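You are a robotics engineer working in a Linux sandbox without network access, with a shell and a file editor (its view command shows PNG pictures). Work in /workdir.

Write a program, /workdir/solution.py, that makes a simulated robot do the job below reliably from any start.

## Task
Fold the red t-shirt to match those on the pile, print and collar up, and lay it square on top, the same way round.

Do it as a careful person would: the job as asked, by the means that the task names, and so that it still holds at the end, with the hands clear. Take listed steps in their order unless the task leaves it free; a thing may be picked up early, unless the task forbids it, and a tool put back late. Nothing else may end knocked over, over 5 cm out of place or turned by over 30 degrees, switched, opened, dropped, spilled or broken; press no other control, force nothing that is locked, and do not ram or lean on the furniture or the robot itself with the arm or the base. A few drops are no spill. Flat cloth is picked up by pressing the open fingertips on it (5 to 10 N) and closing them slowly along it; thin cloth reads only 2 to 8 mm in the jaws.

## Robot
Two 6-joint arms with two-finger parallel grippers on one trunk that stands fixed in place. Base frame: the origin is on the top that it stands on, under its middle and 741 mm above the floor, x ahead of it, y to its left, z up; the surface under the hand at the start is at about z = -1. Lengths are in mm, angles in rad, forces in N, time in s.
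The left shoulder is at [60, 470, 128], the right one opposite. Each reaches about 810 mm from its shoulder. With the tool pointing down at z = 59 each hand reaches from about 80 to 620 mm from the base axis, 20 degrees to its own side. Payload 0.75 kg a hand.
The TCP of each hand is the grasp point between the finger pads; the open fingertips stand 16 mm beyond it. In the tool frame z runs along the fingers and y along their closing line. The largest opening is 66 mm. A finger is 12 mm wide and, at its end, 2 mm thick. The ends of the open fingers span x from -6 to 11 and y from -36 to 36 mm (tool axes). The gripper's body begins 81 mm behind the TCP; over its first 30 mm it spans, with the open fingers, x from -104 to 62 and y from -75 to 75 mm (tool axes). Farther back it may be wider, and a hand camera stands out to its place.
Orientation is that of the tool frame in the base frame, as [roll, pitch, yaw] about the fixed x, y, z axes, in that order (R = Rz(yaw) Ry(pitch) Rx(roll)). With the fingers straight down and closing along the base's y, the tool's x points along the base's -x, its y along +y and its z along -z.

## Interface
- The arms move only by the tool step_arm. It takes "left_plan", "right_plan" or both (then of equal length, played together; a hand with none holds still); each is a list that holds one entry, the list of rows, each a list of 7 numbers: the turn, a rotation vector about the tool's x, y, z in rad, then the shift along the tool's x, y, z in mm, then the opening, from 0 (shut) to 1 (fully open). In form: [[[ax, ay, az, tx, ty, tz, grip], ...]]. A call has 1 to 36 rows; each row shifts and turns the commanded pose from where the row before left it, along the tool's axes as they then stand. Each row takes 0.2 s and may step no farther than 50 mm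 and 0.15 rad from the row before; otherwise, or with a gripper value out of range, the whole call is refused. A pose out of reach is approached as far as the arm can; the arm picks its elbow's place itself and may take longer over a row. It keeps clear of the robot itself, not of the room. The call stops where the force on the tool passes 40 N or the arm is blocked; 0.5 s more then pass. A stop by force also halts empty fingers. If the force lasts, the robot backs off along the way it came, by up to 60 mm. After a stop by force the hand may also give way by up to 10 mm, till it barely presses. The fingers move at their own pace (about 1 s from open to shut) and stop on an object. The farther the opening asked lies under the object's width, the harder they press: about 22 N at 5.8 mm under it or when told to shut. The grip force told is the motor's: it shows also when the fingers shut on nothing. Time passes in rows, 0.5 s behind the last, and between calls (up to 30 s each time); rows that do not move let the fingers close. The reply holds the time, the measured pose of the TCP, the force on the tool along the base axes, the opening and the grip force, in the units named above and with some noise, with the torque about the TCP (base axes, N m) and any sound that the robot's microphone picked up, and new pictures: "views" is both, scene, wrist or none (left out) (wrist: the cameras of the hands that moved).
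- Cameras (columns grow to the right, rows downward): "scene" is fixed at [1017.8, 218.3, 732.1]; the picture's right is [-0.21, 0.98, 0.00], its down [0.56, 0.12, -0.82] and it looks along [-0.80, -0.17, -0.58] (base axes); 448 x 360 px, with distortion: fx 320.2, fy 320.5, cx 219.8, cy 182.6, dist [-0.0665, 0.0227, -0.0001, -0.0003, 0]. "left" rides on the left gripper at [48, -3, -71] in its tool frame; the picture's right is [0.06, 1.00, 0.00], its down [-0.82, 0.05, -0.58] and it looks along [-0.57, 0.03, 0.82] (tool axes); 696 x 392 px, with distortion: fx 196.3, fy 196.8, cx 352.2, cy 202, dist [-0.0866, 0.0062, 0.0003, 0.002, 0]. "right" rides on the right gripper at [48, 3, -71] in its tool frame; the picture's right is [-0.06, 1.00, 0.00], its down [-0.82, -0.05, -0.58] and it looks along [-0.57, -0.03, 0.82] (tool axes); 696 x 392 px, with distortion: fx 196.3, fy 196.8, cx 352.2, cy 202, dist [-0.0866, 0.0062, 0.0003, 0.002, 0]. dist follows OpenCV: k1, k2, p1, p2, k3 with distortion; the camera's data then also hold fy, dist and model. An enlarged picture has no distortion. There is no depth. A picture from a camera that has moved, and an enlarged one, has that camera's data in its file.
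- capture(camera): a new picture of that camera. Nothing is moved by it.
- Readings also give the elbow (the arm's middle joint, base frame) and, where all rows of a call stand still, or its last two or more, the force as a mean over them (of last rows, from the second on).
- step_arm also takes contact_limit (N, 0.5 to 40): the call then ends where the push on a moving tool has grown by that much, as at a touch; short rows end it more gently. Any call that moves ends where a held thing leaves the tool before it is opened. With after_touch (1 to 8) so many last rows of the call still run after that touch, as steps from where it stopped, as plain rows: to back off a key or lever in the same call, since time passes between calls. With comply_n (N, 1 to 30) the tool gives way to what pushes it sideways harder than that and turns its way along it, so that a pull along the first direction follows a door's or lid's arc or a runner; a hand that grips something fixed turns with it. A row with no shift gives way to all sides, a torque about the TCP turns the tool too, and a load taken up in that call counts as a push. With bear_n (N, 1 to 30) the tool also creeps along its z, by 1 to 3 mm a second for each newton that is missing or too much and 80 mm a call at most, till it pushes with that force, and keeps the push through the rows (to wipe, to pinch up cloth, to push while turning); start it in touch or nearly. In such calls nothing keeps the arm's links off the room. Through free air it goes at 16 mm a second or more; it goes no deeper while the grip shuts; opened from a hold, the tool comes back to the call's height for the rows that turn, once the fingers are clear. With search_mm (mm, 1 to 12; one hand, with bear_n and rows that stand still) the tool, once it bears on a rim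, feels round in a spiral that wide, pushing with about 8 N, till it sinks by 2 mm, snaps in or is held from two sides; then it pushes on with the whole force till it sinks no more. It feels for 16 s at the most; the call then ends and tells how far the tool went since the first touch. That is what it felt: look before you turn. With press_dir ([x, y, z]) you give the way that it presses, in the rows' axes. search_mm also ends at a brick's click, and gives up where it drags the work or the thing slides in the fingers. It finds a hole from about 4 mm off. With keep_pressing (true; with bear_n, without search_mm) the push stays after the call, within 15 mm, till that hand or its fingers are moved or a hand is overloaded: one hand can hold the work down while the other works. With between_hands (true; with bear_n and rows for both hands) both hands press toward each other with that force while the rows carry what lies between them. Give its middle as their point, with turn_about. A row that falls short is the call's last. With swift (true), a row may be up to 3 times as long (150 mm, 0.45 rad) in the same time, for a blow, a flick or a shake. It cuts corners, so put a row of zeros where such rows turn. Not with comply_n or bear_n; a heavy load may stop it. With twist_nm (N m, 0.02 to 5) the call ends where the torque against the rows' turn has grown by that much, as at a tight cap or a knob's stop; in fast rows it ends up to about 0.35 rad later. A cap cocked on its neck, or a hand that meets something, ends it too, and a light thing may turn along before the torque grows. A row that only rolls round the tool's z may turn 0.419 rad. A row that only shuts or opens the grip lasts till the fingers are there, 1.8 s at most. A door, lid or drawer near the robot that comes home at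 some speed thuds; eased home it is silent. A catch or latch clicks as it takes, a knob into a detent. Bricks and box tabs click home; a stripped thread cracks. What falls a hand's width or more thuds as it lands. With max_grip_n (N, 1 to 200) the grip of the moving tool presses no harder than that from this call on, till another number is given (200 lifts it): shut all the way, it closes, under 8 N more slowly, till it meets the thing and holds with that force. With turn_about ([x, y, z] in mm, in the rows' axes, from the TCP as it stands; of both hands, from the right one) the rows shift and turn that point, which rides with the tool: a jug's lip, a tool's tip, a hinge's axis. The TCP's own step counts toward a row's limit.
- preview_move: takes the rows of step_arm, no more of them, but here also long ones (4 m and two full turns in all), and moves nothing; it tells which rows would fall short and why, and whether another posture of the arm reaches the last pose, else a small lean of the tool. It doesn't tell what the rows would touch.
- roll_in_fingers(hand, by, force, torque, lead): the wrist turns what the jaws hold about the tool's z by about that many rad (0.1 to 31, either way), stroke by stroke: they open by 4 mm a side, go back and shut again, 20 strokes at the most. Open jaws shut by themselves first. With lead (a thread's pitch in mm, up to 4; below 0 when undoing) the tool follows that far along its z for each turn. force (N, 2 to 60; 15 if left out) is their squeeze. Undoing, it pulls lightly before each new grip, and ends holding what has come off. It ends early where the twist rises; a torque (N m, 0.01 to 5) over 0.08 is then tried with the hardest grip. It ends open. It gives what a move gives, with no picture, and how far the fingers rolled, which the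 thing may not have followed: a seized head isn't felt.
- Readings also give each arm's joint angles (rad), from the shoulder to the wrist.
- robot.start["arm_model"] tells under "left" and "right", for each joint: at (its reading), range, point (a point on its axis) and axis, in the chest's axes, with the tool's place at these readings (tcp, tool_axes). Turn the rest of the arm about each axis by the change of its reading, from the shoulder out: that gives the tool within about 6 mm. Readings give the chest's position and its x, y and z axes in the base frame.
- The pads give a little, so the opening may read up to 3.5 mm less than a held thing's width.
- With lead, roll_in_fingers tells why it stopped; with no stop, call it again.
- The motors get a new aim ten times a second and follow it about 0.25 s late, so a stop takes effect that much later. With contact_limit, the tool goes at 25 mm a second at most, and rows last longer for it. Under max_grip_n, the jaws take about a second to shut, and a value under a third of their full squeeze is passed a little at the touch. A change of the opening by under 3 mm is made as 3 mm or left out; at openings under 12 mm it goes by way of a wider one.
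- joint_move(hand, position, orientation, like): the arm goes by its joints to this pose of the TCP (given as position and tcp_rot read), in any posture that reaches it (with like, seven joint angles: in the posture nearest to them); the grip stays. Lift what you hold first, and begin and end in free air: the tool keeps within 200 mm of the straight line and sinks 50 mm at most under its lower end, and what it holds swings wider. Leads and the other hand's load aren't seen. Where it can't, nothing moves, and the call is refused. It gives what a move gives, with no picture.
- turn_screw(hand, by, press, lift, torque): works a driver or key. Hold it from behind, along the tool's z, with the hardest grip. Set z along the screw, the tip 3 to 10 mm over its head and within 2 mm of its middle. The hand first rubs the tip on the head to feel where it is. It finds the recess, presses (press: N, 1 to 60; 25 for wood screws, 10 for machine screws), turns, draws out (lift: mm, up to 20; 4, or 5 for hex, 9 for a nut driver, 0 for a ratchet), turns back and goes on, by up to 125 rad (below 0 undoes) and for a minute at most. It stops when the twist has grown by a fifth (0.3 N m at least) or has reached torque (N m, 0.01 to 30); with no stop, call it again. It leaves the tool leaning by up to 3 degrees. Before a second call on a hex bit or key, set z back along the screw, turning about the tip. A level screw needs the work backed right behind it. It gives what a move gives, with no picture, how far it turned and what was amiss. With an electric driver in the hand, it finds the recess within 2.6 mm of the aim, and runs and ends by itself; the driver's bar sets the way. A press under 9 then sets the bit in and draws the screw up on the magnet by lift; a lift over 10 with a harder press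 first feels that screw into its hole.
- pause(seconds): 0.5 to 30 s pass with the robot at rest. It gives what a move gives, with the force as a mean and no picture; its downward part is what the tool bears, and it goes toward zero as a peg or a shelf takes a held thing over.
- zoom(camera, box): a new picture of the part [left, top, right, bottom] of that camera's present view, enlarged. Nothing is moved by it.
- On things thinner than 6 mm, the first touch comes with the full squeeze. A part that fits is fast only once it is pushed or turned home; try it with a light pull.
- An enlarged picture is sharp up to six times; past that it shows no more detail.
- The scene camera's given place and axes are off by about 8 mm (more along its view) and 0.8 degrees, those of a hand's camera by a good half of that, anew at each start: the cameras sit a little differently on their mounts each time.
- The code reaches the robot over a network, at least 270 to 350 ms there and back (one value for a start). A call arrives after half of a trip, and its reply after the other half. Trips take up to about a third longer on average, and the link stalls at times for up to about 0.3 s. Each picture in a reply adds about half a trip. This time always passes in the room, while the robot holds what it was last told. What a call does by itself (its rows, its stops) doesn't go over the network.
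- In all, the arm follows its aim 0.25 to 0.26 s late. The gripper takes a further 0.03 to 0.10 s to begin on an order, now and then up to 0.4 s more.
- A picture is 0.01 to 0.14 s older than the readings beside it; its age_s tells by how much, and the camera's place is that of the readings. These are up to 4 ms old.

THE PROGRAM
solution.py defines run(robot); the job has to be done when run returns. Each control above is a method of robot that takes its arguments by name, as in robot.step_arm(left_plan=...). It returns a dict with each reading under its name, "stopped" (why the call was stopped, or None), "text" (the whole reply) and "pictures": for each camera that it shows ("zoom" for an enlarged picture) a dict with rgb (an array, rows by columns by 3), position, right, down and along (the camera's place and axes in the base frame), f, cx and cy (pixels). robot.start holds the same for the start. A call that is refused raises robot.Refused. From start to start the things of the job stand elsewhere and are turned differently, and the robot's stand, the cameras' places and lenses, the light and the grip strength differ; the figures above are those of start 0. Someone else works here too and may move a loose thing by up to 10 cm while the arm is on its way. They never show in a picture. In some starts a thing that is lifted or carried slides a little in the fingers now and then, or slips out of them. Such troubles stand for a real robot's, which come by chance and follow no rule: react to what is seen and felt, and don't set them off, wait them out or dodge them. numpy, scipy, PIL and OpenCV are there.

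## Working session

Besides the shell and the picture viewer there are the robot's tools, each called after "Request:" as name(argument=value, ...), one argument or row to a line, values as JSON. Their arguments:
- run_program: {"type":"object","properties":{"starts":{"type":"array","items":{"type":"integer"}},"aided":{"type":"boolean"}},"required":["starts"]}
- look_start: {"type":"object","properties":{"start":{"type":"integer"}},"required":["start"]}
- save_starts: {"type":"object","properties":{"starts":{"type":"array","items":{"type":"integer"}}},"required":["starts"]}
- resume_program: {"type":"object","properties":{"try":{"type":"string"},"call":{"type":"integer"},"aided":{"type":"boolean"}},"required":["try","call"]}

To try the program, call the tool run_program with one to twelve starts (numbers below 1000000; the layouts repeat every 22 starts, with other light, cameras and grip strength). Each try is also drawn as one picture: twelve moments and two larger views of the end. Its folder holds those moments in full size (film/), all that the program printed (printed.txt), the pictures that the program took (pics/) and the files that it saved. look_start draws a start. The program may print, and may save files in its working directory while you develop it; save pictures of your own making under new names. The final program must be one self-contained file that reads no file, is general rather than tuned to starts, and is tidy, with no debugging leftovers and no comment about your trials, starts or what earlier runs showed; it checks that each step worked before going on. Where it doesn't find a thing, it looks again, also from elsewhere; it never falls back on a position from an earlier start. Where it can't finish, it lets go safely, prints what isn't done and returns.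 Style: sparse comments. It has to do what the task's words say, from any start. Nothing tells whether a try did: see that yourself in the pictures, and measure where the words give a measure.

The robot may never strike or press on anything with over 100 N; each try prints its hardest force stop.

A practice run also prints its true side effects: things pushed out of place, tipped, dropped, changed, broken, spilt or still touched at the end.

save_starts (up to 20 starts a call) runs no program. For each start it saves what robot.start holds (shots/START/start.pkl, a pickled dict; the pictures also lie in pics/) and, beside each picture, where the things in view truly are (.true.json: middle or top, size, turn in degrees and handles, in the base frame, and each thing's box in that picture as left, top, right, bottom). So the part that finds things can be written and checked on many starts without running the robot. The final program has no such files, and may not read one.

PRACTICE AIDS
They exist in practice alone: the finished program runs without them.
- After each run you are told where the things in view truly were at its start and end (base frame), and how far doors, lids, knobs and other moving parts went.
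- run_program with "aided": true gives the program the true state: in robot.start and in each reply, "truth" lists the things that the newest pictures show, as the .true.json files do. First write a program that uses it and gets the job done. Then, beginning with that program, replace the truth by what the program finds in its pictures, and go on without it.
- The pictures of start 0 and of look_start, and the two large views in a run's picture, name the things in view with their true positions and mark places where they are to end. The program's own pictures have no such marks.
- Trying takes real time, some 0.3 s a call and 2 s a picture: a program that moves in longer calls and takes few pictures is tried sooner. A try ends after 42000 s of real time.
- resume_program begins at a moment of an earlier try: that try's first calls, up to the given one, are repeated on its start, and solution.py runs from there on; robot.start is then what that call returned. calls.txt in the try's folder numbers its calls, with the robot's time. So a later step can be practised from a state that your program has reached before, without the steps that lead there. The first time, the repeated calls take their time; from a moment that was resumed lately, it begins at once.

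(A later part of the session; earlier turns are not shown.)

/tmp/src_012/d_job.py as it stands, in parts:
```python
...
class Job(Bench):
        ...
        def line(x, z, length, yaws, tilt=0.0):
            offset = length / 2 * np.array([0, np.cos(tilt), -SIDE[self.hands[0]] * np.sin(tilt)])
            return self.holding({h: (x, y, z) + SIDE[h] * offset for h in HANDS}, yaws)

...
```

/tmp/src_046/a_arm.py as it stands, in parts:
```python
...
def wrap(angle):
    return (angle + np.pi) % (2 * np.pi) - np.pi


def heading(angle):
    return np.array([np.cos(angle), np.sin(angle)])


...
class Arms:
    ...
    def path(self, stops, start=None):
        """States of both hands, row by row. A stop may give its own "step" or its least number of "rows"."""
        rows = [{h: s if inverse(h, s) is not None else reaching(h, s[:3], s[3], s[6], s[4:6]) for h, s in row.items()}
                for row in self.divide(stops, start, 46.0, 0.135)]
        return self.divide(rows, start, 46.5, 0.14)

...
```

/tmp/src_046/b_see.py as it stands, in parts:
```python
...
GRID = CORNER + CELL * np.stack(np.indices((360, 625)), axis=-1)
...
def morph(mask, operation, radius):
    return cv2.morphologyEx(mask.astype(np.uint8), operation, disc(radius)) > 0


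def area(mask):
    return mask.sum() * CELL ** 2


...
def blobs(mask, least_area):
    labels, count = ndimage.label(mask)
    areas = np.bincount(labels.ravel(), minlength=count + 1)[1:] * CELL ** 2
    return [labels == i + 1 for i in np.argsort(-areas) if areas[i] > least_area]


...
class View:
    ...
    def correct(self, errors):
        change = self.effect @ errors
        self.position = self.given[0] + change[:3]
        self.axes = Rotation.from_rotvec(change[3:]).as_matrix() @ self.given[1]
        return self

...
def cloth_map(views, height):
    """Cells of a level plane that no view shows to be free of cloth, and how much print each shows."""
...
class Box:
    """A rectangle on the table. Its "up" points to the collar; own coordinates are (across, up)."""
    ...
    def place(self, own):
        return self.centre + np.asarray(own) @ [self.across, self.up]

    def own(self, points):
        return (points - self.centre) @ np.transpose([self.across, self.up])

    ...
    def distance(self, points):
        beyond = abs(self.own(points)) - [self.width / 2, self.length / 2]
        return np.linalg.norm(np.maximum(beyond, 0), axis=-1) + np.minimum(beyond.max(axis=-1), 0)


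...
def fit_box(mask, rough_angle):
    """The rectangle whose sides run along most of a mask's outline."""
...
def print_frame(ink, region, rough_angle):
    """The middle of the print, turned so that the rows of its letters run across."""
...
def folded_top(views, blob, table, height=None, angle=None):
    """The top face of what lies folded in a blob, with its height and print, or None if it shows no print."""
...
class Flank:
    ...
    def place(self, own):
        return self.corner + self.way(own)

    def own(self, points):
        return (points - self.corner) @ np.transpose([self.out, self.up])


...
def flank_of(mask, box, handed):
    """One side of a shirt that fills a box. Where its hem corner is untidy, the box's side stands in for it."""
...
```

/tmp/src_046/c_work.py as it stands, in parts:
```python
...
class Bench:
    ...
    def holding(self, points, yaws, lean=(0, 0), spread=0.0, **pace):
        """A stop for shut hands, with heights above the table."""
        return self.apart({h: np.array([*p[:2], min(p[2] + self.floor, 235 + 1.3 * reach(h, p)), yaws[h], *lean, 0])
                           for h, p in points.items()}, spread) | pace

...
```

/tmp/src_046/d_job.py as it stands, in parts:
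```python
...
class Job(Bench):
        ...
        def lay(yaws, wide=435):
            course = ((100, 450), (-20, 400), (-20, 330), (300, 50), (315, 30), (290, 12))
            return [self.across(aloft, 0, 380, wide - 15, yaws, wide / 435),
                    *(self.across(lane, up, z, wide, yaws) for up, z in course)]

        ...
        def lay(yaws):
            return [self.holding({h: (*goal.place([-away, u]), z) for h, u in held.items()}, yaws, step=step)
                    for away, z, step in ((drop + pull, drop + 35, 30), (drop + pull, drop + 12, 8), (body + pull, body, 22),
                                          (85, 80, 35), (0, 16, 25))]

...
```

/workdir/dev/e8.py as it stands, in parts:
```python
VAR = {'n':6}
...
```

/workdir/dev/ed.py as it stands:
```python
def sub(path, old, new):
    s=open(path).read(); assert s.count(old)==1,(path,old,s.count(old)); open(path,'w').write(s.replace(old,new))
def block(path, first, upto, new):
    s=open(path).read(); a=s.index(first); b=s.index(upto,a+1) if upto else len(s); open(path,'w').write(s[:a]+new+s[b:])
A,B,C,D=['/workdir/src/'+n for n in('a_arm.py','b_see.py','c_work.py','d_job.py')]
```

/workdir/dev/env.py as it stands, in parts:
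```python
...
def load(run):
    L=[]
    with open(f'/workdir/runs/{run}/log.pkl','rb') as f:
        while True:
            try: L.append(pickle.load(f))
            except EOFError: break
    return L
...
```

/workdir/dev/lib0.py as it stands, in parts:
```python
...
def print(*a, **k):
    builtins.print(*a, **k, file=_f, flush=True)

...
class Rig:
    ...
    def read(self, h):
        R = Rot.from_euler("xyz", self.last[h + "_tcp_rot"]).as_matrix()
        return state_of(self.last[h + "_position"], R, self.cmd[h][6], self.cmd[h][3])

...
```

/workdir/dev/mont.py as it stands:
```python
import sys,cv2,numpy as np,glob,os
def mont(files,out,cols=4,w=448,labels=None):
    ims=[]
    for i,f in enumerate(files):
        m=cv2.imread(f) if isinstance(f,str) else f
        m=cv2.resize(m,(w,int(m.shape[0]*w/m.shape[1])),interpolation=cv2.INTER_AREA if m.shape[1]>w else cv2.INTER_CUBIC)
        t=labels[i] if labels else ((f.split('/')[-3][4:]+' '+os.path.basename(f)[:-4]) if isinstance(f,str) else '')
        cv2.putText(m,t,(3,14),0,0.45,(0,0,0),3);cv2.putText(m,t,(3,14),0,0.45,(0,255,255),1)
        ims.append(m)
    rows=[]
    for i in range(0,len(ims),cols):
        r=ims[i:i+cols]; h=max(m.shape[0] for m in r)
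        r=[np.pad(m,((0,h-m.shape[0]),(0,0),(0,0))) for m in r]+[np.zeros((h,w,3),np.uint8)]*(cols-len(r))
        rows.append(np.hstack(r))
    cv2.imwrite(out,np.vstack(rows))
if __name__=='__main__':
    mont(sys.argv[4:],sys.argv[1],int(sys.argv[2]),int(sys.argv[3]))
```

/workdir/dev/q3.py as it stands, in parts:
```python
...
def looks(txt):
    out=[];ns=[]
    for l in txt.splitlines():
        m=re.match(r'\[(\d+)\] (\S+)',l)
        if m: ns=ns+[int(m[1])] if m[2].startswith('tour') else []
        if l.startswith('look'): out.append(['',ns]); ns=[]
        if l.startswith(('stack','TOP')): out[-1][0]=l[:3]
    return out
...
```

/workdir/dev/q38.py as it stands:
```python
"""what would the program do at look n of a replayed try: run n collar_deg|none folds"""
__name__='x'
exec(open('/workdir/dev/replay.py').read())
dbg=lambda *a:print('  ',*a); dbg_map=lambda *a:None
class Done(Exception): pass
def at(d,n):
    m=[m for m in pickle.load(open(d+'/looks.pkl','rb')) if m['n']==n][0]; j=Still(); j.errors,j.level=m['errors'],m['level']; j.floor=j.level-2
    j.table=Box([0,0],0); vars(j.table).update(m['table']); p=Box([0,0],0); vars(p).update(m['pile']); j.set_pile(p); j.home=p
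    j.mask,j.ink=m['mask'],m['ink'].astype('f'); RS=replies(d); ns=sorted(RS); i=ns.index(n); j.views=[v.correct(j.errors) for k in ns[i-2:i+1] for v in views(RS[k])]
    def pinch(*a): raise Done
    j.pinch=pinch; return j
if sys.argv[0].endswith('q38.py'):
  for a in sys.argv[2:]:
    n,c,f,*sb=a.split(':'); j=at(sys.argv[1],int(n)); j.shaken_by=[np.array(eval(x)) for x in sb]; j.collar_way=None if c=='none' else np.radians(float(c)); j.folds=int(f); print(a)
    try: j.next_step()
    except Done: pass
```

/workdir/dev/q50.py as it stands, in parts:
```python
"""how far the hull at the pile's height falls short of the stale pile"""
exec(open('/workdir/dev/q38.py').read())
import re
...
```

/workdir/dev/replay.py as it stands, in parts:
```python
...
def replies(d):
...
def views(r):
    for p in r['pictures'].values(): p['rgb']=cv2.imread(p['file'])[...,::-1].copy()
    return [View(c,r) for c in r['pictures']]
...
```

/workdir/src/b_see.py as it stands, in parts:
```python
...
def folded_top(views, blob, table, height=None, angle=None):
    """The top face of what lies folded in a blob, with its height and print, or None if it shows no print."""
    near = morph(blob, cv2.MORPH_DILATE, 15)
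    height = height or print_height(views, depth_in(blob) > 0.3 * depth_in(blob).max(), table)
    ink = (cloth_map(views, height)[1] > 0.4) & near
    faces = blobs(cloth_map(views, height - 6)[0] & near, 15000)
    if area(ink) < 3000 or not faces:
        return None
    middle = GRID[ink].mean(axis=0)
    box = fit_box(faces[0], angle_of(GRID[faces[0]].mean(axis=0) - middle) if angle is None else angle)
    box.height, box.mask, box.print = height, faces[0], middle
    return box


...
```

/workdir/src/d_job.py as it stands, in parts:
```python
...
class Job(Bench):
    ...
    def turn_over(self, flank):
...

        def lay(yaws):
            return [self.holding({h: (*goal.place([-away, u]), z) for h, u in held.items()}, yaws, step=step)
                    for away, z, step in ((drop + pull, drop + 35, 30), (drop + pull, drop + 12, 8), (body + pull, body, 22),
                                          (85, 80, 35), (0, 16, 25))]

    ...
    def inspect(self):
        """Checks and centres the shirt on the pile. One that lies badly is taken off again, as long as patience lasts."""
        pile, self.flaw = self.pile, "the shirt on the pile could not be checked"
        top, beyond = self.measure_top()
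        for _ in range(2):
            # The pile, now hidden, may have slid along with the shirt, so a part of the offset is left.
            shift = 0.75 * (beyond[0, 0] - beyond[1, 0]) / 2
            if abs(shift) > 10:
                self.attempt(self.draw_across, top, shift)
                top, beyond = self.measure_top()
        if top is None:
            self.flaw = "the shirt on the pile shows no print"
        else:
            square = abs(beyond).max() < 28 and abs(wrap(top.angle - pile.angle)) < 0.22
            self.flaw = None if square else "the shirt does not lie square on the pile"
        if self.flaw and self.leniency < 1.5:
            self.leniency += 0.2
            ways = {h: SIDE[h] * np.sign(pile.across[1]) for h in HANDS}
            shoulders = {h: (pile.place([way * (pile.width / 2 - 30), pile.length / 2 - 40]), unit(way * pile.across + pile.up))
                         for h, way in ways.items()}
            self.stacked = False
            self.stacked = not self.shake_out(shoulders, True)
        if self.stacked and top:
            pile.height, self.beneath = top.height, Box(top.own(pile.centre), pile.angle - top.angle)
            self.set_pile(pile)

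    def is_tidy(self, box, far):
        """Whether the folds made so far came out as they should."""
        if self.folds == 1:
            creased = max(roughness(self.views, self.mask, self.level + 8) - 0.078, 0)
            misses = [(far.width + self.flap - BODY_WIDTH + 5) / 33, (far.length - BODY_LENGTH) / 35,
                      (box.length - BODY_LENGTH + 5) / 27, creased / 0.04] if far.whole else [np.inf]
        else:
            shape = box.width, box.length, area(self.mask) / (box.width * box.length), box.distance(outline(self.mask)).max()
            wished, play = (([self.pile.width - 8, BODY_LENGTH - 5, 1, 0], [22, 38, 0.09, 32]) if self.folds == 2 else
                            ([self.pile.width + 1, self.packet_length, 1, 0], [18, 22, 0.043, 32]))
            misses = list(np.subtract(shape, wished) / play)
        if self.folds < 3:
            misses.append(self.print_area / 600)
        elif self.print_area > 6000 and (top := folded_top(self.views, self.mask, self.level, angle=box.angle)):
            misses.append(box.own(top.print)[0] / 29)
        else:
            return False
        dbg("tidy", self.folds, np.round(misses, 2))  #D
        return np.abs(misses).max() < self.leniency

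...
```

View /workdir/pics/a.png

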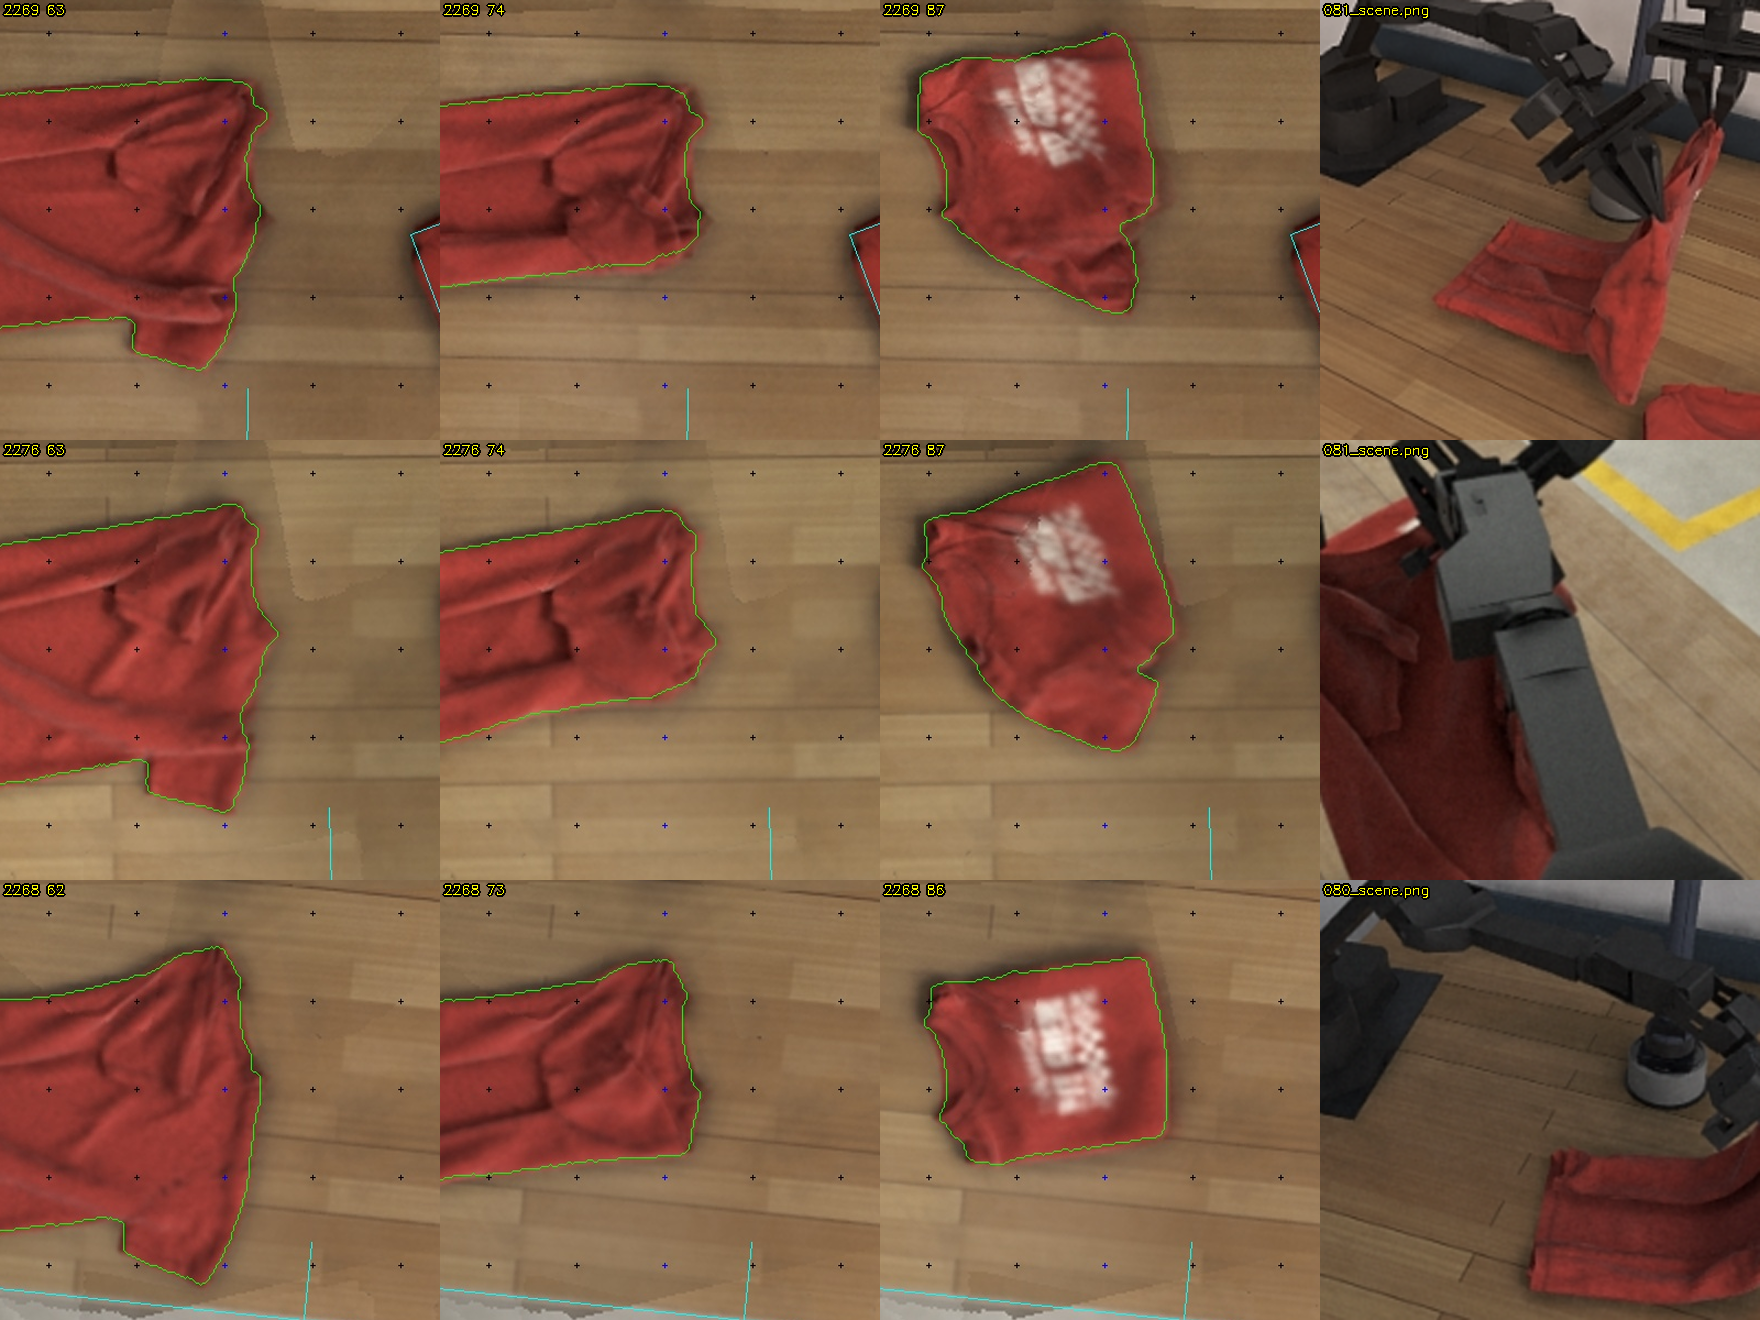

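```bash
cd /workdir && cat > dev/q51.py <<'EOF'
"""collar offsets predicted from the print; reach of the far cuff"""
exec(open('/workdir/dev/q38.py').read())
import re
TR={2266:(169,242,290,248,80,5),2267:(399,-213,270,-235,-71,8),2268:(250,417,375,441,105,4),2269:(291,328,418,343,106,9),2270:(234,376,350,361,84,3),2271:(153,213,275,234,94,-4),2272:(67,241,198,251,115,0),2273:(214,73,304,172,110,1),2274:(248,396,363,364,64,5),2276:(197,341,326,368,89,3),2279:(307,-263,203,-207,-115,1)}
def collar(V,region,level,b):
    t=folded_top(V,region,level,angle=b.angle)
    if t is None: return 'none'
    b=b if b.width else t
    f=print_frame(cloth_map(V,t.height)[1],morph(region,cv2.MORPH_DILATE,15),b.angle)
    return f"{b.own(t.print)[0]:.0f} {np.degrees(wrap(f.angle-b.angle)):.0f}deg c{b.own(t.print+125*f.up)[0]:.0f}"
for d in sys.argv[1:]:
    ms=pickle.load(open(d+'/looks.pkl','rb')); s=d[-4:]+' '; side=np.sign(ms[0]['pile']['centre'][1]); last=None
    for m in ms[1:]:
        a=area(m['mask']); ink=area((m['ink']>.4)&m['mask'])
        if 105000<a<145000 and ink<600:
            b=fit_box(m['mask'],side*1.72)
            if 215<b.width<310 and b.length>410:
                f=flank_of(m['mask'],b,-side); out,up=f.own(GRID[m['mask']]).T; u=up[abs(out-out.max()+25)<5].mean()
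                s+=f"F{m['n']}:{out.max():.0f},{np.ptp(out[abs(up-u)<40]):.0f},{np.ptp(out[abs(up-230)<5]):.0f} "
        elif 38000<a<66000 and ink>5000 and (last is None or m['n']>last+20):
            last=m['n']; j=at(d,m['n']); b=fit_box(j.mask,-side*1.4)
            s+=f"P{m['n']}[{a/1000:.0f}k {collar(j.views,j.mask,j.level,b)}] "
    m=ms[-1]; RS=replies(d); ns=sorted(RS); i=ns.index(m['n']); V=[v.correct(m['errors']) for k in ns[i-2:i+4] for v in views(RS[k])]
    p=Box(m['pile']['centre'],m['pile']['angle'])
    s+='| top '+collar(V,cloth_map(V,m['level']+6)[0]&(p.distance(GRID)<200),m['level'],p)
    if int(d[-4:]) in TR:
        t=TR[int(d[-4:])]; s+=f' true {(np.array(t[:2])-t[2:4])@heading(np.radians(t[4]))-t[5]:.0f}'
    print(s,flush=True)
EOF
(python3 dev/q51.py runs/046_* runs/040_start224* > /tmp/o1 2>&1 &  python3 dev/q51.py runs/040_start225* runs/045_* > /tmp/o2 2>&1; wait); cat /tmp/o1 /tmp/o2
```

```text
2266 F62:69,357,275 P86[46k 7 7deg c-8] | top 2 1deg c-0 true -32
2267 F96:86,357,276 F119:90,353,284 P141[50k -21 -5deg c-10] | top -25 -4deg c-16 true 13
2268 F62:81,379,261 P86[53k 6 7deg c-9] | top 7 -1deg c9 true 5
2269 F63:72,333,260 P87[61k 72 17deg c36] F182:83,356,269 P202[49k 14 9deg c-5] | top 12 2deg c8 true 12
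2270 F100:78,357,269 P121[49k 26 7deg c10] | top 23 3deg c16 true -0
2271 F72:83,367,263 P95[47k 6 0deg c6] | top 6 1deg c4 true -8
2272 F62:74,343,269 P86[54k 23 0deg c23] | top 23 -2deg c27 true 46
2273 F74:122,347,225 F98:69,362,270 P120[44k -18 14deg c-48] | top -30 11deg c-53 true -63
2274 F62:123,360,265 F193:97,379,284 P213[50k -10 10deg c-32] | top -17 -2deg c-13 true -27
2276 F63:68,344,268 P87[64k 57 7deg c41] F134:53,375,284 P155[51k 3 9deg c-16] | top -4 4deg c-13 true -32
2279 F84:54,370,283 P107[48k -12 -5deg c-1] | top -15 -6deg c-2 true 6
2244 F63:72,364,277 P87[53k 4 6deg c-9] | top -3 -1deg c-0
2245 F72:92,369,276 P94[47k -0 9deg c-20] | top -6 3deg c-12
2246 F62:77,351,264 P86[54k 7 5deg c-4] P110[55k -1 -23deg c48] | top 5 2deg c1
2247 F62:75,346,264 P86[48k 10 9deg c-10] | top 7 3deg c1
2248 F80:83,344,257 P103[50k 24 4deg c15] | top 20 4deg c12
2249 F73:101,368,273 F97:79,359,266 P117[46k 18 6deg c5] | top 8 3deg c2
2250 F72:93,363,270 P96[48k -2 2deg c-6] | top -6 3deg c-13
2251 F73:76,367,275 P97[48k 4 2deg c-1] | top -2 4deg c-11
2252 F62:79,362,274 P86[57k 3 2deg c-2] | top -2 -3deg c4
2253 F75:82,367,277 P99[50k -4 2deg c-9] | top -10 -4deg c-1
2254 F62:74,361,270 P86[49k 5 8deg c-13] | top 0 3deg c-6
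2255 F62:71,350,263 P86[51k 18 1deg c16] | top 24 0deg c24
2256 F85:77,349,275 P108[49k 17 6deg c4] | top 15 1deg c13
2257 F84:92,362,269 P106[50k -7 -3deg c-0] | top -11 1deg c-14
2258 F74:100,358,260 P98[43k 3 13deg c-26] F144:8,295,286 F166:87,340,267 P186[46k 20 5deg c9] | top 16 -4deg c25
2259 F62:120,346,249 F86:60,311,221 P106[56k 69 16deg c34] F222:89,369,280 P242[45k 6 7deg c-10] | top 4 3deg c-2
2260 F62:77,367,262 P86[49k 1 4deg c-7] | top -3 2deg c-7
2261 F62:90,345,262 P85[47k 22 6deg c9] F113:6,247,246 F157:79,369,259 P177[47k 21 17deg c-16] | top 12 11deg c-11
2262 F62:90,355,270 P86[49k 16 2deg c11] | top 11 1deg c9
2263 F72:83,360,272 P96[50k 9 0deg c9] | top 11 -1deg c14
2264 F63:88,361,257 P87[46k 6 8deg c-11] | top 1 3deg c-5
2265 F62:71,347,271 P86[54k 14 5deg c3] | top 17 -4deg c26
2275 F76:71,372,287 P99[51k -5 -1deg c-3] | top -7 -2deg c-3
```

```bash
cd /workdir && python3 - <<'EOF'
exec(open('dev/ed.py').read())
sub(B,'''    ink = (cloth_map(views, height)[1] > 0.4) & near
    faces = blobs(cloth_map(views, height - 6)[0] & near, 15000)
    if area(ink) < 3000 or not faces:
        return None
    middle = GRID[ink].mean(axis=0)
''','''    ink = cloth_map(views, height)[1] * near
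    faces = blobs(cloth_map(views, height - 6)[0] & near, 15000)
    if area(ink > 0.4) < 3000 or not faces:
        return None
    middle = GRID[ink > 0.4].mean(axis=0)
''')
sub(B,'''    box.height, box.mask, box.print = height, faces[0], middle
    return box
''','''    box.height, box.mask, box.print, box.print_way = height, faces[0], middle, print_frame(ink, near, box.angle).angle
    return box


def lopsidedness(top, box):
    """How far the print, and the collar above it, lie off a box's middle line. Up to 1 is tolerable."""
    aside, skew = box.own(top.print)[0], wrap(top.print_way - box.angle)
    return max(abs(aside) / 29, abs(aside - 125 * skew) / 36, abs(skew) / 0.215)
''')
sub(D,"misses.append(box.own(top.print)[0] / 29)","misses.append(lopsidedness(top, box))")
sub(D,'''            self.flaw = "the shirt on the pile shows no print"
''','''            self.flaw = "the shirt on the pile shows no print"
        elif lopsidedness(top, top) > 1.3:
            self.flaw = "the collar does not lie in the middle"
''')
EOF
cat dev/res3.py; cat dev/build.py; sed -n 1,60p src/z_dbg.py; sed -n 46,56p runs/046_start2269/calls.txt
```

```text
"""python3 dev/res3.py run [VAR] : experiment file for resuming at the first inspection"""
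import sys,pickle,numpy as np,re,os
d=sys.argv[1]; n=re.search(r'look (\d+)[^\n]*\nTOP',open(d+'/verbose.txt').read())[1]
ms=pickle.load(open(d+'/looks.pkl','rb')); i=[m['n'] for m in ms].index(int(n))
os.system(f"python3 dev/res2.py {d} {ms[i-1]['n']} none 0 0 \"{sys.argv[2] if len(sys.argv)>2 else {}}\"")
s=open('dev/e8.py').read(); s=s[:s.index("    job.look()\n")]+'''    job.floor, job.stacked, pile = job.level - 2, True, job.pile
    job.set_pile(pile)
    for i in range(VAR.get("n", 2)):
        job.look(pile.centre, track_pile=False)
        top = folded_top(job.views, job.cloth & (pile.distance(GRID) < 80), job.level, angle=pile.angle)
        dbg_map("end", job.views, pile.height + 20, [], [pile])
        low, high = np.percentile(pile.own(GRID[top.mask]), [0.3, 99.7], axis=0)
        beyond = np.array([-low, high]) - [pile.width / 2, pile.length / 2]
        print("TOP", pile.own(top.centre).round(), round(top.width), round(top.length), top.height - job.level, beyond.T.ravel().round())
        if i == VAR.get("n", 2) - 1 or not job.pat_sides(top):
            break
    dbg_end(job)
'''
open('dev/e8.py','w').write(s)
import sys,re,glob
"""python3 dev/build.py [final | experiment file]"""
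arg=sys.argv[1] if len(sys.argv)>1 else None
parts=[open(f).read().rstrip('\n')+'\n' for f in sorted(glob.glob('/workdir/src/[a-y]_*.py'))]
src='\n\n'.join(parts)
if arg=='final':
    src=''.join(l for l in src.splitlines(True) if not l.rstrip().endswith('#D'))
else:
    if arg: src+='\n\n'+open(arg).read()
    src+=open('/workdir/src/z_dbg.py').read()
compile(src,'solution.py','exec')
open('/workdir/solution.py','w').write(src)
print(len(src.splitlines()),'lines')


# ======================= development only
import os, pickle, time, traceback, inspect
VAR = globals().get("VAR", {})
_log, _t0, _n, _vf = [], time.time(), [0], [None]
np.set_printoptions(suppress=True, linewidth=200)


def dbg(*a):
    if _vf[0] is None:
        print(*a)
    else:
        print(*a, file=_vf[0], flush=True)


def dbg_move(arms, hands, n):
    o = arms.reply
    known = ("t:", "left_", "right_", "chest", "left joints allow", "right joints allow")
    who = [f.function for f in inspect.stack(0)[2:6] if f.function not in ("move", "travel", "run")][:2]
    dbg(f"[{_n[0]}] {'<'.join(who)} t={o['t']} real={time.time() - _t0:.0f} rows={n}", 
        *[l[:110] for l in o["text"].split("\n") if not l.startswith(known)],
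        *[f"| {h[0]} {arms.state[h][:3].round().astype(int)} e{(arms.measured(h) - arms.state[h])[:3].round().astype(int)} F{np.round(o[h + '_force']).astype(int)} w{o[h + '_gripper_width']}" for h in hands])


def dbg_why(arms, stops, start):
    for i, stop in enumerate(stops):
        for row in arms.path([stop], start=start):
            if not arms.fits(row):
                bad = [h + (" ik" if inverse(h, row[h]) is None else " hit") for h in HANDS if arm_balls(h, row[h], arms.obstacles) is None]
                return f"stop {i} {bad or 'each other'} " + str({h: row[h].round(1).tolist()[:6] for h in HANDS})
        start = row
    return "hover"


def truth(name="red t-shirt"):
    for n, what, kw, o in _log[::-1]:
        for x in o.get("truth", []):
            if x["name"] == name:
                return x


def mosaic(views, height):
    acc, ws = np.zeros(GRID.shape[:2] + (3,)), np.zeros(GRID.shape[:2])
    for v in views:
        rgb, clear, one, steep = v.from_above(height, v.data["rgb"], v.clear, np.ones_like(v.grey))
        w = ((clear > .99) + 1e-4 * (one > .99)) * np.clip(steep, 0, 1) ** 14
        acc += rgb * w[..., None]; ws += w
    return (acc / (ws[..., None] + 1e-30)).astype(np.uint8)[..., ::-1].copy()


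def dbg_map(name, views, height, masks=(), lines=(), points=()):
    im = cv2.resize(mosaic(views, height), None, fx=2, fy=2, interpolation=cv2.INTER_CUBIC)
    px = lambda p: np.round(((np.asarray(p)[..., :2] - CORNER) / CELL * 2 + .5)[..., ::-1]).astype(np.int32)
    for m, col in zip(masks, [(0, 255, 0), (255, 128, 0), (255, 255, 255)]):
        cs = cv2.findContours(m.astype(np.uint8), cv2.RETR_LIST, cv2.CHAIN_APPROX_NONE)[0]
        cv2.polylines(im, [c * 2 for c in cs], True, col, 1)
    for l in lines:
        if isinstance(l, Box):
            l = l.place(np.array([[0, 1], [1, 1], [1, -1], [-1, -1], [-1, 1], [0, 1], [0, .7]]) * [l.width / 2, l.length / 2])
46 194.0 s step_arm
47 196.1 s step_arm
48 198.1 s step_arm
49 200.1 s step_arm
50 203.8 s step_arm
51 206.9 s step_arm
52 210.2 s step_arm
53 212.6 s step_arm
54 217.1 s step_arm
55 226.6 s step_arm
56 231.6 s step_arm
```

```bash
cd /workdir && grep -n "lopsided" src/*.py | cut -c1-120; cat dev/res2.py; sed -n 60,139p src/z_dbg.py; sed -n 160,304p src/a_arm.py; sed -n 36,56p runs/046_start2269/calls.txt | tr '\n' ';'; ls runs/046_start2269/pics/*scene.png | head -8
```

```text
src/b_see.py:334:def lopsidedness(top, box):
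src/d_job.py:541:        elif lopsidedness(top, top) > 1.3:
src/d_job.py:571:            misses.append(lopsidedness(top, box))
"""python3 dev/res2.py run look collar_deg|none folds steps [VAR] : experiment file for resuming a replayed try"""
import sys,pickle,numpy as np
d,n,c,f,steps=sys.argv[1:6]; ms=pickle.load(open(d+'/looks.pkl','rb')); m=[m for m in ms if m['n']==int(n)][0]; t,p,h=m['table'],m['pile'],ms[0]['pile']
open('/workdir/dev/e8.py','w').write(f'''
VAR = {sys.argv[6] if len(sys.argv)>6 else {}}


def experiment(robot):
    job = Job(robot)
    dbg_job(job)
    job.errors, job.level = np.array({m['errors'].round(5).tolist()}), {float(m['level'])}
    job.arms.set_offsets({{"left": job.errors[:6], "right": job.errors[12:18]}})
    job.table = Box({t['centre'].tolist()}, {float(t['angle'])}, {float(t['width'])}, {float(t['length'])})
    dbg_keep("calibration", (job.errors, job.level, vars(job.table)))
    x, y, z, yaw, lean = OVERVIEW[2]
    for h in HANDS:
        p = [x, y * SIDE[h], z]
        job.arms.state[h] = reaching(h, p, yaw * SIDE[h], 1, lean * heading(bearing(h, p)))
        job.arms.aim[h] = job.arms.command(h, job.arms.state[h])
    job.pile = Box({p['centre'].tolist()}, {float(p['angle'])}, {float(p['width'])}, {float(p['length'])})
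    job.pile.height = {float(p['height'])}
    job.pile.print, job.pile.mask = job.pile.centre, job.pile.distance(GRID) < 0
    job.home = Box({h['centre'].tolist()}, {float(h['angle'])})
    job.collar_way, job.folds, job.leniency = {None if c=='none' else float(np.radians(float(c)))}, {f}, VAR.get("leniency", 1)
    job.look()
    if "floor" in VAR:
        job.floor = job.level + VAR["floor"]
    else:
        job.feel_table()
    dbg("felt", job.floor - job.level)
    carry = job.carry
    if VAR.get("pictures"):
        job.carry = lambda *stops, **o: job.check_held(job.arms.run(stops, views="both"))
    for i in range({steps}):
        job.attempt(job.next_step)
        if job.stacked:
            break
        job.attempt(job.look)
        if job.folds >= VAR.get("until", 9):
            break
    dbg_end(job)
''')
            l = l.place(np.array([[0, 1], [1, 1], [1, -1], [-1, -1], [-1, 1], [0, 1], [0, .7]]) * [l.width / 2, l.length / 2])
        cv2.polylines(im, [px(l)], True, (255, 255, 0), 1)
    for p in points:
        cv2.circle(im, tuple(map(int, px(p))), 4, (0, 255, 255), 1)
    for x in range(-100, 750, 100):
        for y in range(-700, 750, 100):
            cv2.drawMarker(im, tuple(map(int, px([x, y]))), (0, 0, 0) if x and y else (255, 0, 0), cv2.MARKER_CROSS, 5, 1)
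    if _vf[0] is not None:
        cv2.imwrite(f"m{_n[0]:03d}_{name}.jpg", im)
    return im


class _Spy:
    def __init__(self, robot):
        self.robot, self.start = robot, robot.start
        self.keep("start", {}, robot.start)

    def keep(self, what, kw, o):
        o = dict(o)
        o["pictures"] = {c: {**{k: v for k, v in p.items() if k != "rgb"}, "jpg": cv2.imencode(".png", p["rgb"][..., ::-1])[1]} for c, p in o.get("pictures", {}).items()}
        _log.append((_n[0], what, kw, o))
        with open("log.pkl", "ab") as f:
            pickle.dump(_log[-1], f)

    def __getattr__(self, what):
        if what == "Refused":
            return self.robot.Refused
        def call(**kw):
            _n[0] += 1
            o = getattr(self.robot, what)(**kw)
            self.keep(what, kw, o)
            return o
        return call


def dbg_keep(name, value):
    if _vf[0] is not None:
        with open("log.pkl", "ab") as f:
            pickle.dump((_n[0], name, value, {}), f)


_done = []


def dbg_job(job):
    if _vf[0] is None:
        return
    VAR.update(globals().get("VARS", {}).get(int(os.getcwd().split("start")[-1]), {}))
    for name in "shake_out draw_in spread_out turn_over fold_side fold_in_half stack shove".split():
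        def wrapped(*a, f=getattr(job, name), name=name, **k):
            _done.append(name.replace("fold_", "").split("_out")[0].split("_over")[0] + "!")
            if f(*a, **k):
                _done[-1] = _done[-1][:-1]
                return True
            _done.pop()
            return False
        setattr(job, name, wrapped)
    globals().get("tweak", lambda job: None)(job)


def dbg_enough(job):
    return time.time() - _t0 > VAR.get("limit", 3600) and job.folds < VAR.get("least", 2) or time.time() - _t0 > VAR.get("limit", 3600) + 1200


def dbg_end(job):
    job.arms.run([{"left": job.arms.state["left"], "right": job.arms.state["right"]}], views="both")
    print(*_done, job.arms.reply["t"])


_run = globals().get("run")


def run(robot):
    _vf[0] = open("verbose.txt", "w")
    try:
        (globals().get("experiment") or _run)(_Spy(robot))
    except Exception:
        dbg(traceback.format_exc())
        print("CRASH", traceback.format_exc().splitlines()[-1][:200])
    print(f"real {time.time() - _t0:.0f} s")
    mirror = -SIDE[hand]
    return np.delete(reply[hand + "_joint angles"], 2) * [mirror, 1, 1, mirror, 1, mirror]


def read_pose(hand, reply):
    axes = Rotation.from_euler("xyz", reply[hand + "_tcp_rot"]).as_matrix()
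    return reply[hand + "_position"] + FINGERTIP * axes[:, 2], axes


def joint_effect(hand, q, point):
    """Shift of a point on the tool, and turn of the tool, for a small turn of each joint (6 x 6)."""
    points, axes = forward(hand, q)[:2]
    return np.c_[np.cross(axes, point - points), axes].T


class Arms:
    """Moves the hands through true states, allowing for the joints' zero offsets."""

    def __init__(self, robot):
        self.robot = robot
        self.reply = robot.start
        self.offsets = {h: np.zeros(6) for h in HANDS}
        self.obstacles = STAND_BALLS
        self.aim, self.state = {}, {}
        for h in HANDS:
            self.restart(h, min(self.width(h) / JAWS, 1.0))

    def width(self, hand):
        return self.reply[hand + "_gripper_width"]

    def true_state(self, hand, pose, opening):
        error = joint_effect(hand, joint_readings(hand, self.reply), pose[0]) @ self.offsets[hand]
        return state_of(hand, pose[0] + error[:3], Rotation.from_rotvec(error[3:]).as_matrix() @ pose[1], opening)

    def measured(self, hand):
        return self.true_state(hand, read_pose(hand, self.reply), self.state[hand][6])

    def lag(self, hand):
        return (self.state[hand] - self.measured(hand))[:3]

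    def restart(self, hand, opening):
        self.aim[hand] = read_pose(hand, self.reply)
        self.state[hand] = self.true_state(hand, self.aim[hand], opening)

    def resync(self):
        """Where a free, lightly loaded hand rests far from its aim, a stop has left the robot with another aim."""
        for h in HANDS:
            (point, axes), (aim_point, aim_axes) = read_pose(h, self.reply), self.aim[h]
            if np.linalg.norm(point - aim_point) > 8 or Rotation.from_matrix(axes.T @ aim_axes).magnitude() > 0.04:
                dbg("RESYNC", h, point - aim_point)  #D
                self.restart(h, self.state[h][6])

    def set_offsets(self, offsets):
        self.offsets = offsets
        self.state = {h: self.true_state(h, self.aim[h], self.state[h][6]) for h in HANDS}

    def divide(self, stops, start, step, turn):
        rows = [dict(start or self.state)]
        for stop in stops:
            first = rows[-1]
            change = {h: stop.get(h, first[h]) - first[h] for h in HANDS}
            need = [max(np.linalg.norm(d[:3]) / stop.get("step", step), self.swing(first[h], d) / turn)
                    for h, d in change.items()]
            count = max(int(np.ceil(max(need))), stop.get("rows", 1))
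            rows += [{h: first[h] + change[h] * (i + 1) / count for h in HANDS} for i in range(count)]
        return rows[1:]

    def path(self, stops, start=None):
        """States of both hands, row by row. A stop may give its own "step" or its least number of "rows"."""
        rows = [{h: s if inverse(h, s) is not None else reaching(h, s[:3], s[3], s[6], s[4:6]) for h, s in row.items()}
                for row in self.divide(stops, start, 46.0, 0.135)]
        return self.divide(rows, start, 46.5, 0.14)

    @staticmethod
    def swing(state, change):
        axes = np.array([tool_axes(state + change * k) for k in np.linspace(0, 1, 7)])
        return 6 * Rotation.from_matrix(axes[:-1].transpose(0, 2, 1) @ axes[1:]).magnitude().max()

    def fits(self, states, apart=12):
        balls = [arm_balls(h, states[h], self.obstacles) for h in HANDS if h in states]
        return all(b is not None for b in balls) and (len(balls) < 2 or gap(*balls) > apart)

    def is_free(self, stops, start=None):
        try:
            return all(self.fits(stop) for stop in stops) and all(self.fits(row) for row in self.path(stops, start))
        except Setback:
            return False

    def command(self, hand, state):
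        q = inverse(hand, state)
        error = joint_effect(hand, joint_readings(hand, self.reply) if q is None else q, state[:3]) @ self.offsets[hand]
        return state[:3] - error[:3], Rotation.from_rotvec(-error[3:]).as_matrix() @ tool_axes(state)

    def encode(self, rows, hands):
        """The robot's plans for states that follow one another, and the poses in which they end."""
        plans, aim = {h + "_plan": [[]] for h in hands}, dict(self.aim)
        for row, h in itertools.product(rows, hands):
            (p0, r0), (p1, r1) = aim[h], self.command(h, row[h])
            shift = r0.T @ (p1 - p0 - FINGERTIP * (r1 - r0)[:, 2])
            numbers = [*Rotation.from_matrix(r0.T @ r1).as_rotvec(), *shift, np.clip(row[h][6], 0, 1)]
            plans[h + "_plan"][0].append([float(n) for n in numbers])
            aim[h] = p1, r1
        return plans, aim

    def would_fall_short(self, stops):
        plans = self.encode(self.path(stops)[:36], [h for h in HANDS if h in stops[0]])[0]
        return "fall short" in self.robot.preview_move(**plans)["text"]

    def run(self, stops, **options):
        """Plays the stops, and returns why the robot ended them early, or None."""
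        hands = [h for h in HANDS if any(h in stop for stop in stops)]
        rows = self.path(stops)
        while rows:
            now, rows = rows[:36], rows[36:]
            plans, aim = self.encode(now, hands)
            try:
                self.reply = self.robot.step_arm(**plans, **options | ({"views": "none"} if rows else {}))
            except self.robot.Refused as refusal:
                finer = self.divide(now + rows, None, 25, 0.07)
                if len(finer) == len(now + rows):
                    return f"refused: {refusal}"
                rows = finer
                continue
            self.aim, self.state = aim, dict(now[-1])
            dbg_move(self, hands, len(now))  #D
            why = self.reply["stopped"] or ("out of reach" if "out of reach" in self.reply["text"] else None)
            if why:
                for h in hands:
                    self.restart(h, min(self.width(h) / JAWS, 1.0) if self.width(h) > 18 else 0.0)
                return why
        return None

    def move(self, *stops, **options):
        why = self.run(stops, **options)
        if why:
            raise Setback(f"a move ended early: {why}")

    def travel(self, goal, **options):
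        """Takes empty hands to their goals by the first of a few simple routes that is free."""
        single = [{h: s} for h, s in goal.items()]
        back = {h: reaching(h, [300, 330 * SIDE[h], 260], s[3], s[6]) for h, s in goal.items()}
        routes = [[goal], single, single[::-1]] + [[{**goal, h: s}, goal] for h, s in back.items()] + [[back, goal]]
        self.move(*next((r for r in routes if self.is_free(r)), routes[-1]), **options)


36 152.2 s step_arm;37 154.4 s step_arm;38 157.3 s step_arm;39 159.1 s step_arm;40 164.4 s step_arm;41 172.2 s step_arm;42 179.7 s step_arm;43 182.4 s step_arm;44 184.7 s step_arm;45 189.2 s step_arm;46 194.0 s step_arm;47 196.1 s step_arm;48 198.1 s step_arm;49 200.1 s step_arm;50 203.8 s step_arm;51 206.9 s step_arm;52 210.2 s step_arm;53 212.6 s step_arm;54 217.1 s step_arm;55 226.6 s step_arm;56 231.6 s step_arm;runs/046_start2269/pics/000_scene.png
runs/046_start2269/pics/015_scene.png
runs/046_start2269/pics/036_scene.png
runs/046_start2269/pics/050_scene.png
runs/046_start2269/pics/063_scene.png
runs/046_start2269/pics/074_scene.png
runs/046_start2269/pics/081_scene.png
runs/046_start2269/pics/087_scene.png
```

```bash
cd /workdir && python3 - <<'EOF'
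exec(open('dev/ed.py').read())
sub(D,'''        def lay(yaws):
            return [self.holding({h: (*goal.place([-away, u]), z) for h, u in held.items()}, yaws, step=step)
''','''        def lay(yaws):
            if VAR.get("lay"): return [self.holding({h: (*goal.place([-away, u]), z) for h, u in held.items()}, yaws, step=step) for away, z, step in eval(VAR["lay"], dict(drop=drop, pull=pull, body=body))]  #D
            return [self.holding({h: (*goal.place([-away, u]), z) for h, u in held.items()}, yaws, step=step)
''')
EOF
python3 dev/q38.py runs/046_start2269 50:168:0 | cut -c1-200
python3 dev/res2.py runs/046_start2269 50 168 0 1 "dict(floor=-2, lay='((drop + pull, drop + 35, 30), (drop + pull - 10, drop + 15, 8), (body + pull - 45, body, 22), (85, 80, 35), (0, 16, 25))')" && python3 dev/build.py dev/e8.py
```

```text
50:168:0
   box 0 [327. -82.] 162.0 350 440 ink 10025.0 far {'corner': [596.08, 9.11], 'angle': 2.77, 'width': 351.4, 'length': 451.62, 'whole': 0.0}
   turn_over -60 [ 225. -405.] 98.0 48 55 432 435
   plan 1.33 0 [] {'right': [568.14, -36.89, -1.7, 1.2, 0.16, 0.58, 0.62], 'left': [183.72, 85.43, -1.7, 0.97, 0.05, -0.03, 0.65]}
1916 lines
```

Request:
resume_program(
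  try="046_start2269",
  call=50,
)

```text
start 2269: the program ran to its end; ended at 207 s after 1 calls; force stops 0; side effects: js tee is still touched; picture: runs/047_start2269/film.png
truly, at the start (base frame, mm): red t-shirt middle [319.0, -258.0, 29.0], its own corners (two of the hem, then the upper outer ends) [[399.0, -271.0, 0.0], [328.0, -229.0, 3.0], [323.0, -172.0, 0.0], [383.0, -342.0, 0.0]], the middle of its top edge [219.0, -244.0, 8.0], 18% lying open; folded red t-shirt middle [402.0, 345.0, 30.0], turned 113.0 degrees; folded red t-shirt middle [394.0, 337.0, 9.0], turned 111.0 degrees
truly, at the end (base frame, mm): red t-shirt middle [337.0, -195.0, 7.0], its own corners (two of the hem, then the upper outer ends) [[398.0, -409.0, 13.0], [379.0, -437.0, 15.0], [334.0, -69.0, 10.0], [334.0, -60.0, 23.0]], the middle of its top edge [298.0, -1.0, 8.0], 50% lying open; folded red t-shirt middle [394.0, 337.0, 9.0], turned 111.0 degrees; folded red t-shirt middle [402.0, 345.0, 30.0], turned 113.0 degrees
CRASH <run_path>.Setback: a move ended early: out of reach
real 722 s
```

```bash
cd /workdir && cat runs/046_start2269/pics/050_scene.json | cut -c1-600; echo; head -56 runs/046_start2269/calls.txt | sed 's/step_arm//' | tr '\n' ';'; echo; ls runs/046_start2269/pics | grep png | head -60 | tr '\n' ' ' | sed 's/.png//g'; wc -l runs/046_start2269/calls.txt; cat runs/047_start2269/verbose.txt | head -5 | cut -c1-300
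```

```text
{"position": [932.8, 464.1, 655.4], "right": [-0.5021, 0.8648, 0.0], "down": [0.4484, 0.2603, -0.8551], "along": [-0.7395, -0.4293, -0.5185], "f": 383.9, "cx": 219.8, "cy": 182.6, "fy": 384.3, "dist": [-0.0665, 0.0227, -0.0001, -0.0003, 0], "model": "radial", "age_s": 0.084}

1 1.5 s ;2 4.0 s ;3 6.7 s ;4 9.0 s ;5 13.0 s ;6 15.5 s ;7 18.0 s ;8 21.0 s ;9 23.0 s ;10 25.4 s ;11 29.9 s ;12 45.9 s ;13 54.8 s ;14 56.3 s ;15 63.2 s ;16 65.5 s ;17 67.5 s ;18 73.5 s ;19 78.2 s ;20 84.0 s ;21 91.7 s ;22 94.4 s ;23 98.2 s ;24 100.5 s ;25 105.1 s ;26 114.7 s ;27 116.9 s ;28 118.7 s ;29 120.7 s ;30 125.3 s ;31 132.2 s ;32 135.1 s ;33 138.3 s ;34 140.7 s ;35 145.2 s ;36 152.2 s ;37 154.4 s ;38 157.3 s ;39 159.1 s ;40 164.4 s ;41 172.2 s ;42 179.7 s ;43 182.4 s ;44 184.7 s ;45 189.2 s ;46 194.0 s ;47 196.1 s ;48 198.1 s ;49 200.1 s ;50 203.8 s ;51 206.9 s ;52 210.2 s ;53 212.6 s ;54 217.1 s ;55 226.6 s ;56 231.6 s ;
000_left 000_right 000_scene 001_left 001_right 002_left 002_right 003_left 003_right 005_left 005_right 006_left 006_right 008_left 008_right 009_left 009_right 011_left 011_right 012_left 012_right 013_left 013_right 015_left 015_right 015_scene 021_left 021_right 033_left 033_right 035_left 035_right 036_left 036_right 036_scene 037_left 037_right 047_left 047_right 048_left 048_right 050_left 050_right 050_scene 051_left 051_right 061_left 061_right 062_left 062_right 063_left 063_right 063_scene 064_left 064_right 071_left 071_right 072_left 072_right 074_left 205 runs/046_start2269/calls.txt
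[1] tour<look t=206.8 real=722 rows=16 left hand out of reach, approached as far as the arm can: row 9 (row 9: joint 2 at its end (1 is at the should | l [420 280 280] e[ -67 -305 -269] F[-3  4  4] w65.9 | r [ 420 -280  280] e[  33 -129 -277] F[-17   1  19] w65.3
Traceback (most recent call last):
  File "solution.py", line 1912, in run
    (globals().get("experiment") or _run)(_Spy(robot))
    ~~~~~~~~~~~~~~~~~~~~~~~~~~~~~~~~~~~~~^^^^^^^^^^^^^
```

Request:
resume_program(
  try="046_start2269",
  call=35,
)

```text
start 2269: the program ran to its end; ended at 201 s after 14 calls; force stops 0; side effects: none; picture: runs/048_start2269/film.png
truly, at the start (base frame, mm): red t-shirt middle [319.0, -258.0, 29.0], its own corners (two of the hem, then the upper outer ends) [[399.0, -271.0, 0.0], [328.0, -229.0, 3.0], [323.0, -172.0, 0.0], [383.0, -342.0, 0.0]], the middle of its top edge [219.0, -244.0, 8.0], 18% lying open; folded red t-shirt middle [402.0, 345.0, 30.0], turned 113.0 degrees; folded red t-shirt middle [394.0, 337.0, 9.0], turned 111.0 degrees
truly, at the end (base frame, mm): red t-shirt middle [288.0, -138.0, 5.0], its own corners (two of the hem, then the upper outer ends) [[477.0, -347.0, 0.0], [265.0, -404.0, 15.0], [286.0, -35.0, 9.0], [442.0, 15.0, 7.0]], the middle of its top edge [205.0, 59.0, 1.0], 71% lying open; folded red t-shirt middle [402.0, 345.0, 30.0], turned 113.0 degrees; folded red t-shirt middle [394.0, 337.0, 9.0], turned 111.0 degrees
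turn 200.0
real 761 s
```

```bash
cd /workdir; cat > dev/cmp.py <<'EOF'
import sys,cv2,glob
sys.path.insert(0,'/workdir/dev')
from mont import mont
ims=[];labs=[]
for a in sys.argv[2:]:
    r,*n=a.split(':'); fs=sorted(glob.glob(f'/workdir/runs/{r}*/m*_look.jpg')); f=[f for f in fs if int(f[-12:-9])==int(n[0])][0] if n else fs[-1]
    im=cv2.imread(f); ims.append(im[190:630,230:760] if int(f.split('start')[1].split('/')[0])%22 not in (1,9,13) else im[190:630,490:1020]); labs.append(a)
mont(ims,'/workdir/pics/a.png',int(sys.argv[1]),440,labs)
EOF
python3 dev/cmp.py 2 046_start2269:63 048; grep -v tour runs/048*/verbose.txt | cut -c1-220
```

```text
look 3 area 152887.5 pile [398. 348.] -159.0 207 228 36 [  1. -60.]
felt -2.0
box 0 [327. -83.] 162.0 351 443 ink 10381.25 far {'corner': [596.04, 10.16], 'angle': 2.79, 'width': 349.52, 'length': 454.97, 'whole': 0.0}
turn_over -59 [ 240.  -412.5] 102.0 49 55 434 435
plan 1.33 0 [] {'right': [569.83, -34.57, -1.7, 1.22, 0.15, 0.58, 0.62], 'left': [181.17, 85.38, -1.7, 0.97, 0.05, -0.03, 0.65]}
[4] pinch<take t=164.3 real=475 rows=24 | l [181  85 123] e[1 3 0] F[-2  4  0] w43.6 | r [570 -35 123] e[-7  0 -8] F[-4 -2  1] w41.3
[5] close_on<pinch t=166.6 real=480 rows=4 | l [181  85  14] e[ 2 -2  3] F[-1  0  2] w43.6 | r [570 -35  14] e[-5  1 -3] F[2 1 1] w41.3
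[6] close_on<pinch t=168.5 real=497 rows=5 | l [180  87  -8] e[ 3 -2  7] F[ 0  3 15] w43.7 | r [573 -35  -9] e[-4  3 13] F[-7 -6 14] w40.8
[7] close_on<pinch t=171.2 real=533 rows=2 | l [180  87  22] e[  4   4 -10] F[ 1 -1 -4] w2.9 | r [573 -35  21] e[-12   4 -17] F[-2  0  0] w2.9
[8] carry<handle t=176.5 real=603 rows=22 | l [350  34 394] e[0 3 2] F[1 0 2] w2.7 | r [ 432 -352  394] e[ 3  7 -6] F[7 3 5] w2.9
[9] carry<handle t=184.7 real=719 rows=36 | l [154  -8  14] e[ 3 -2  3] F[ 0 -1  2] w2.6 | r [ 236 -394   14] e[-3 -1  1] F[5 2 0] w2.9
[10] let_go<handle t=188.1 real=749 rows=9 | l [149  17 151] e[  3   2 -15] F[ 0  0 -3] w29.6 | r [ 241 -418  151] e[-5 -2 -4] F[ 0  0 -3] w29.8
look 13 area 127456.25 pile [398. 348.] -159.0 207 228 36 [  1. -60.]
[14] dbg_end<experiment t=200.0 real=761 rows=1 | l [300 200 410] e[-2  5 -3] F[-3  2 -5] w66.0 | r [ 300 -200  410] e[-5  0 -5] F[-2 -2 -4] w66.0
```

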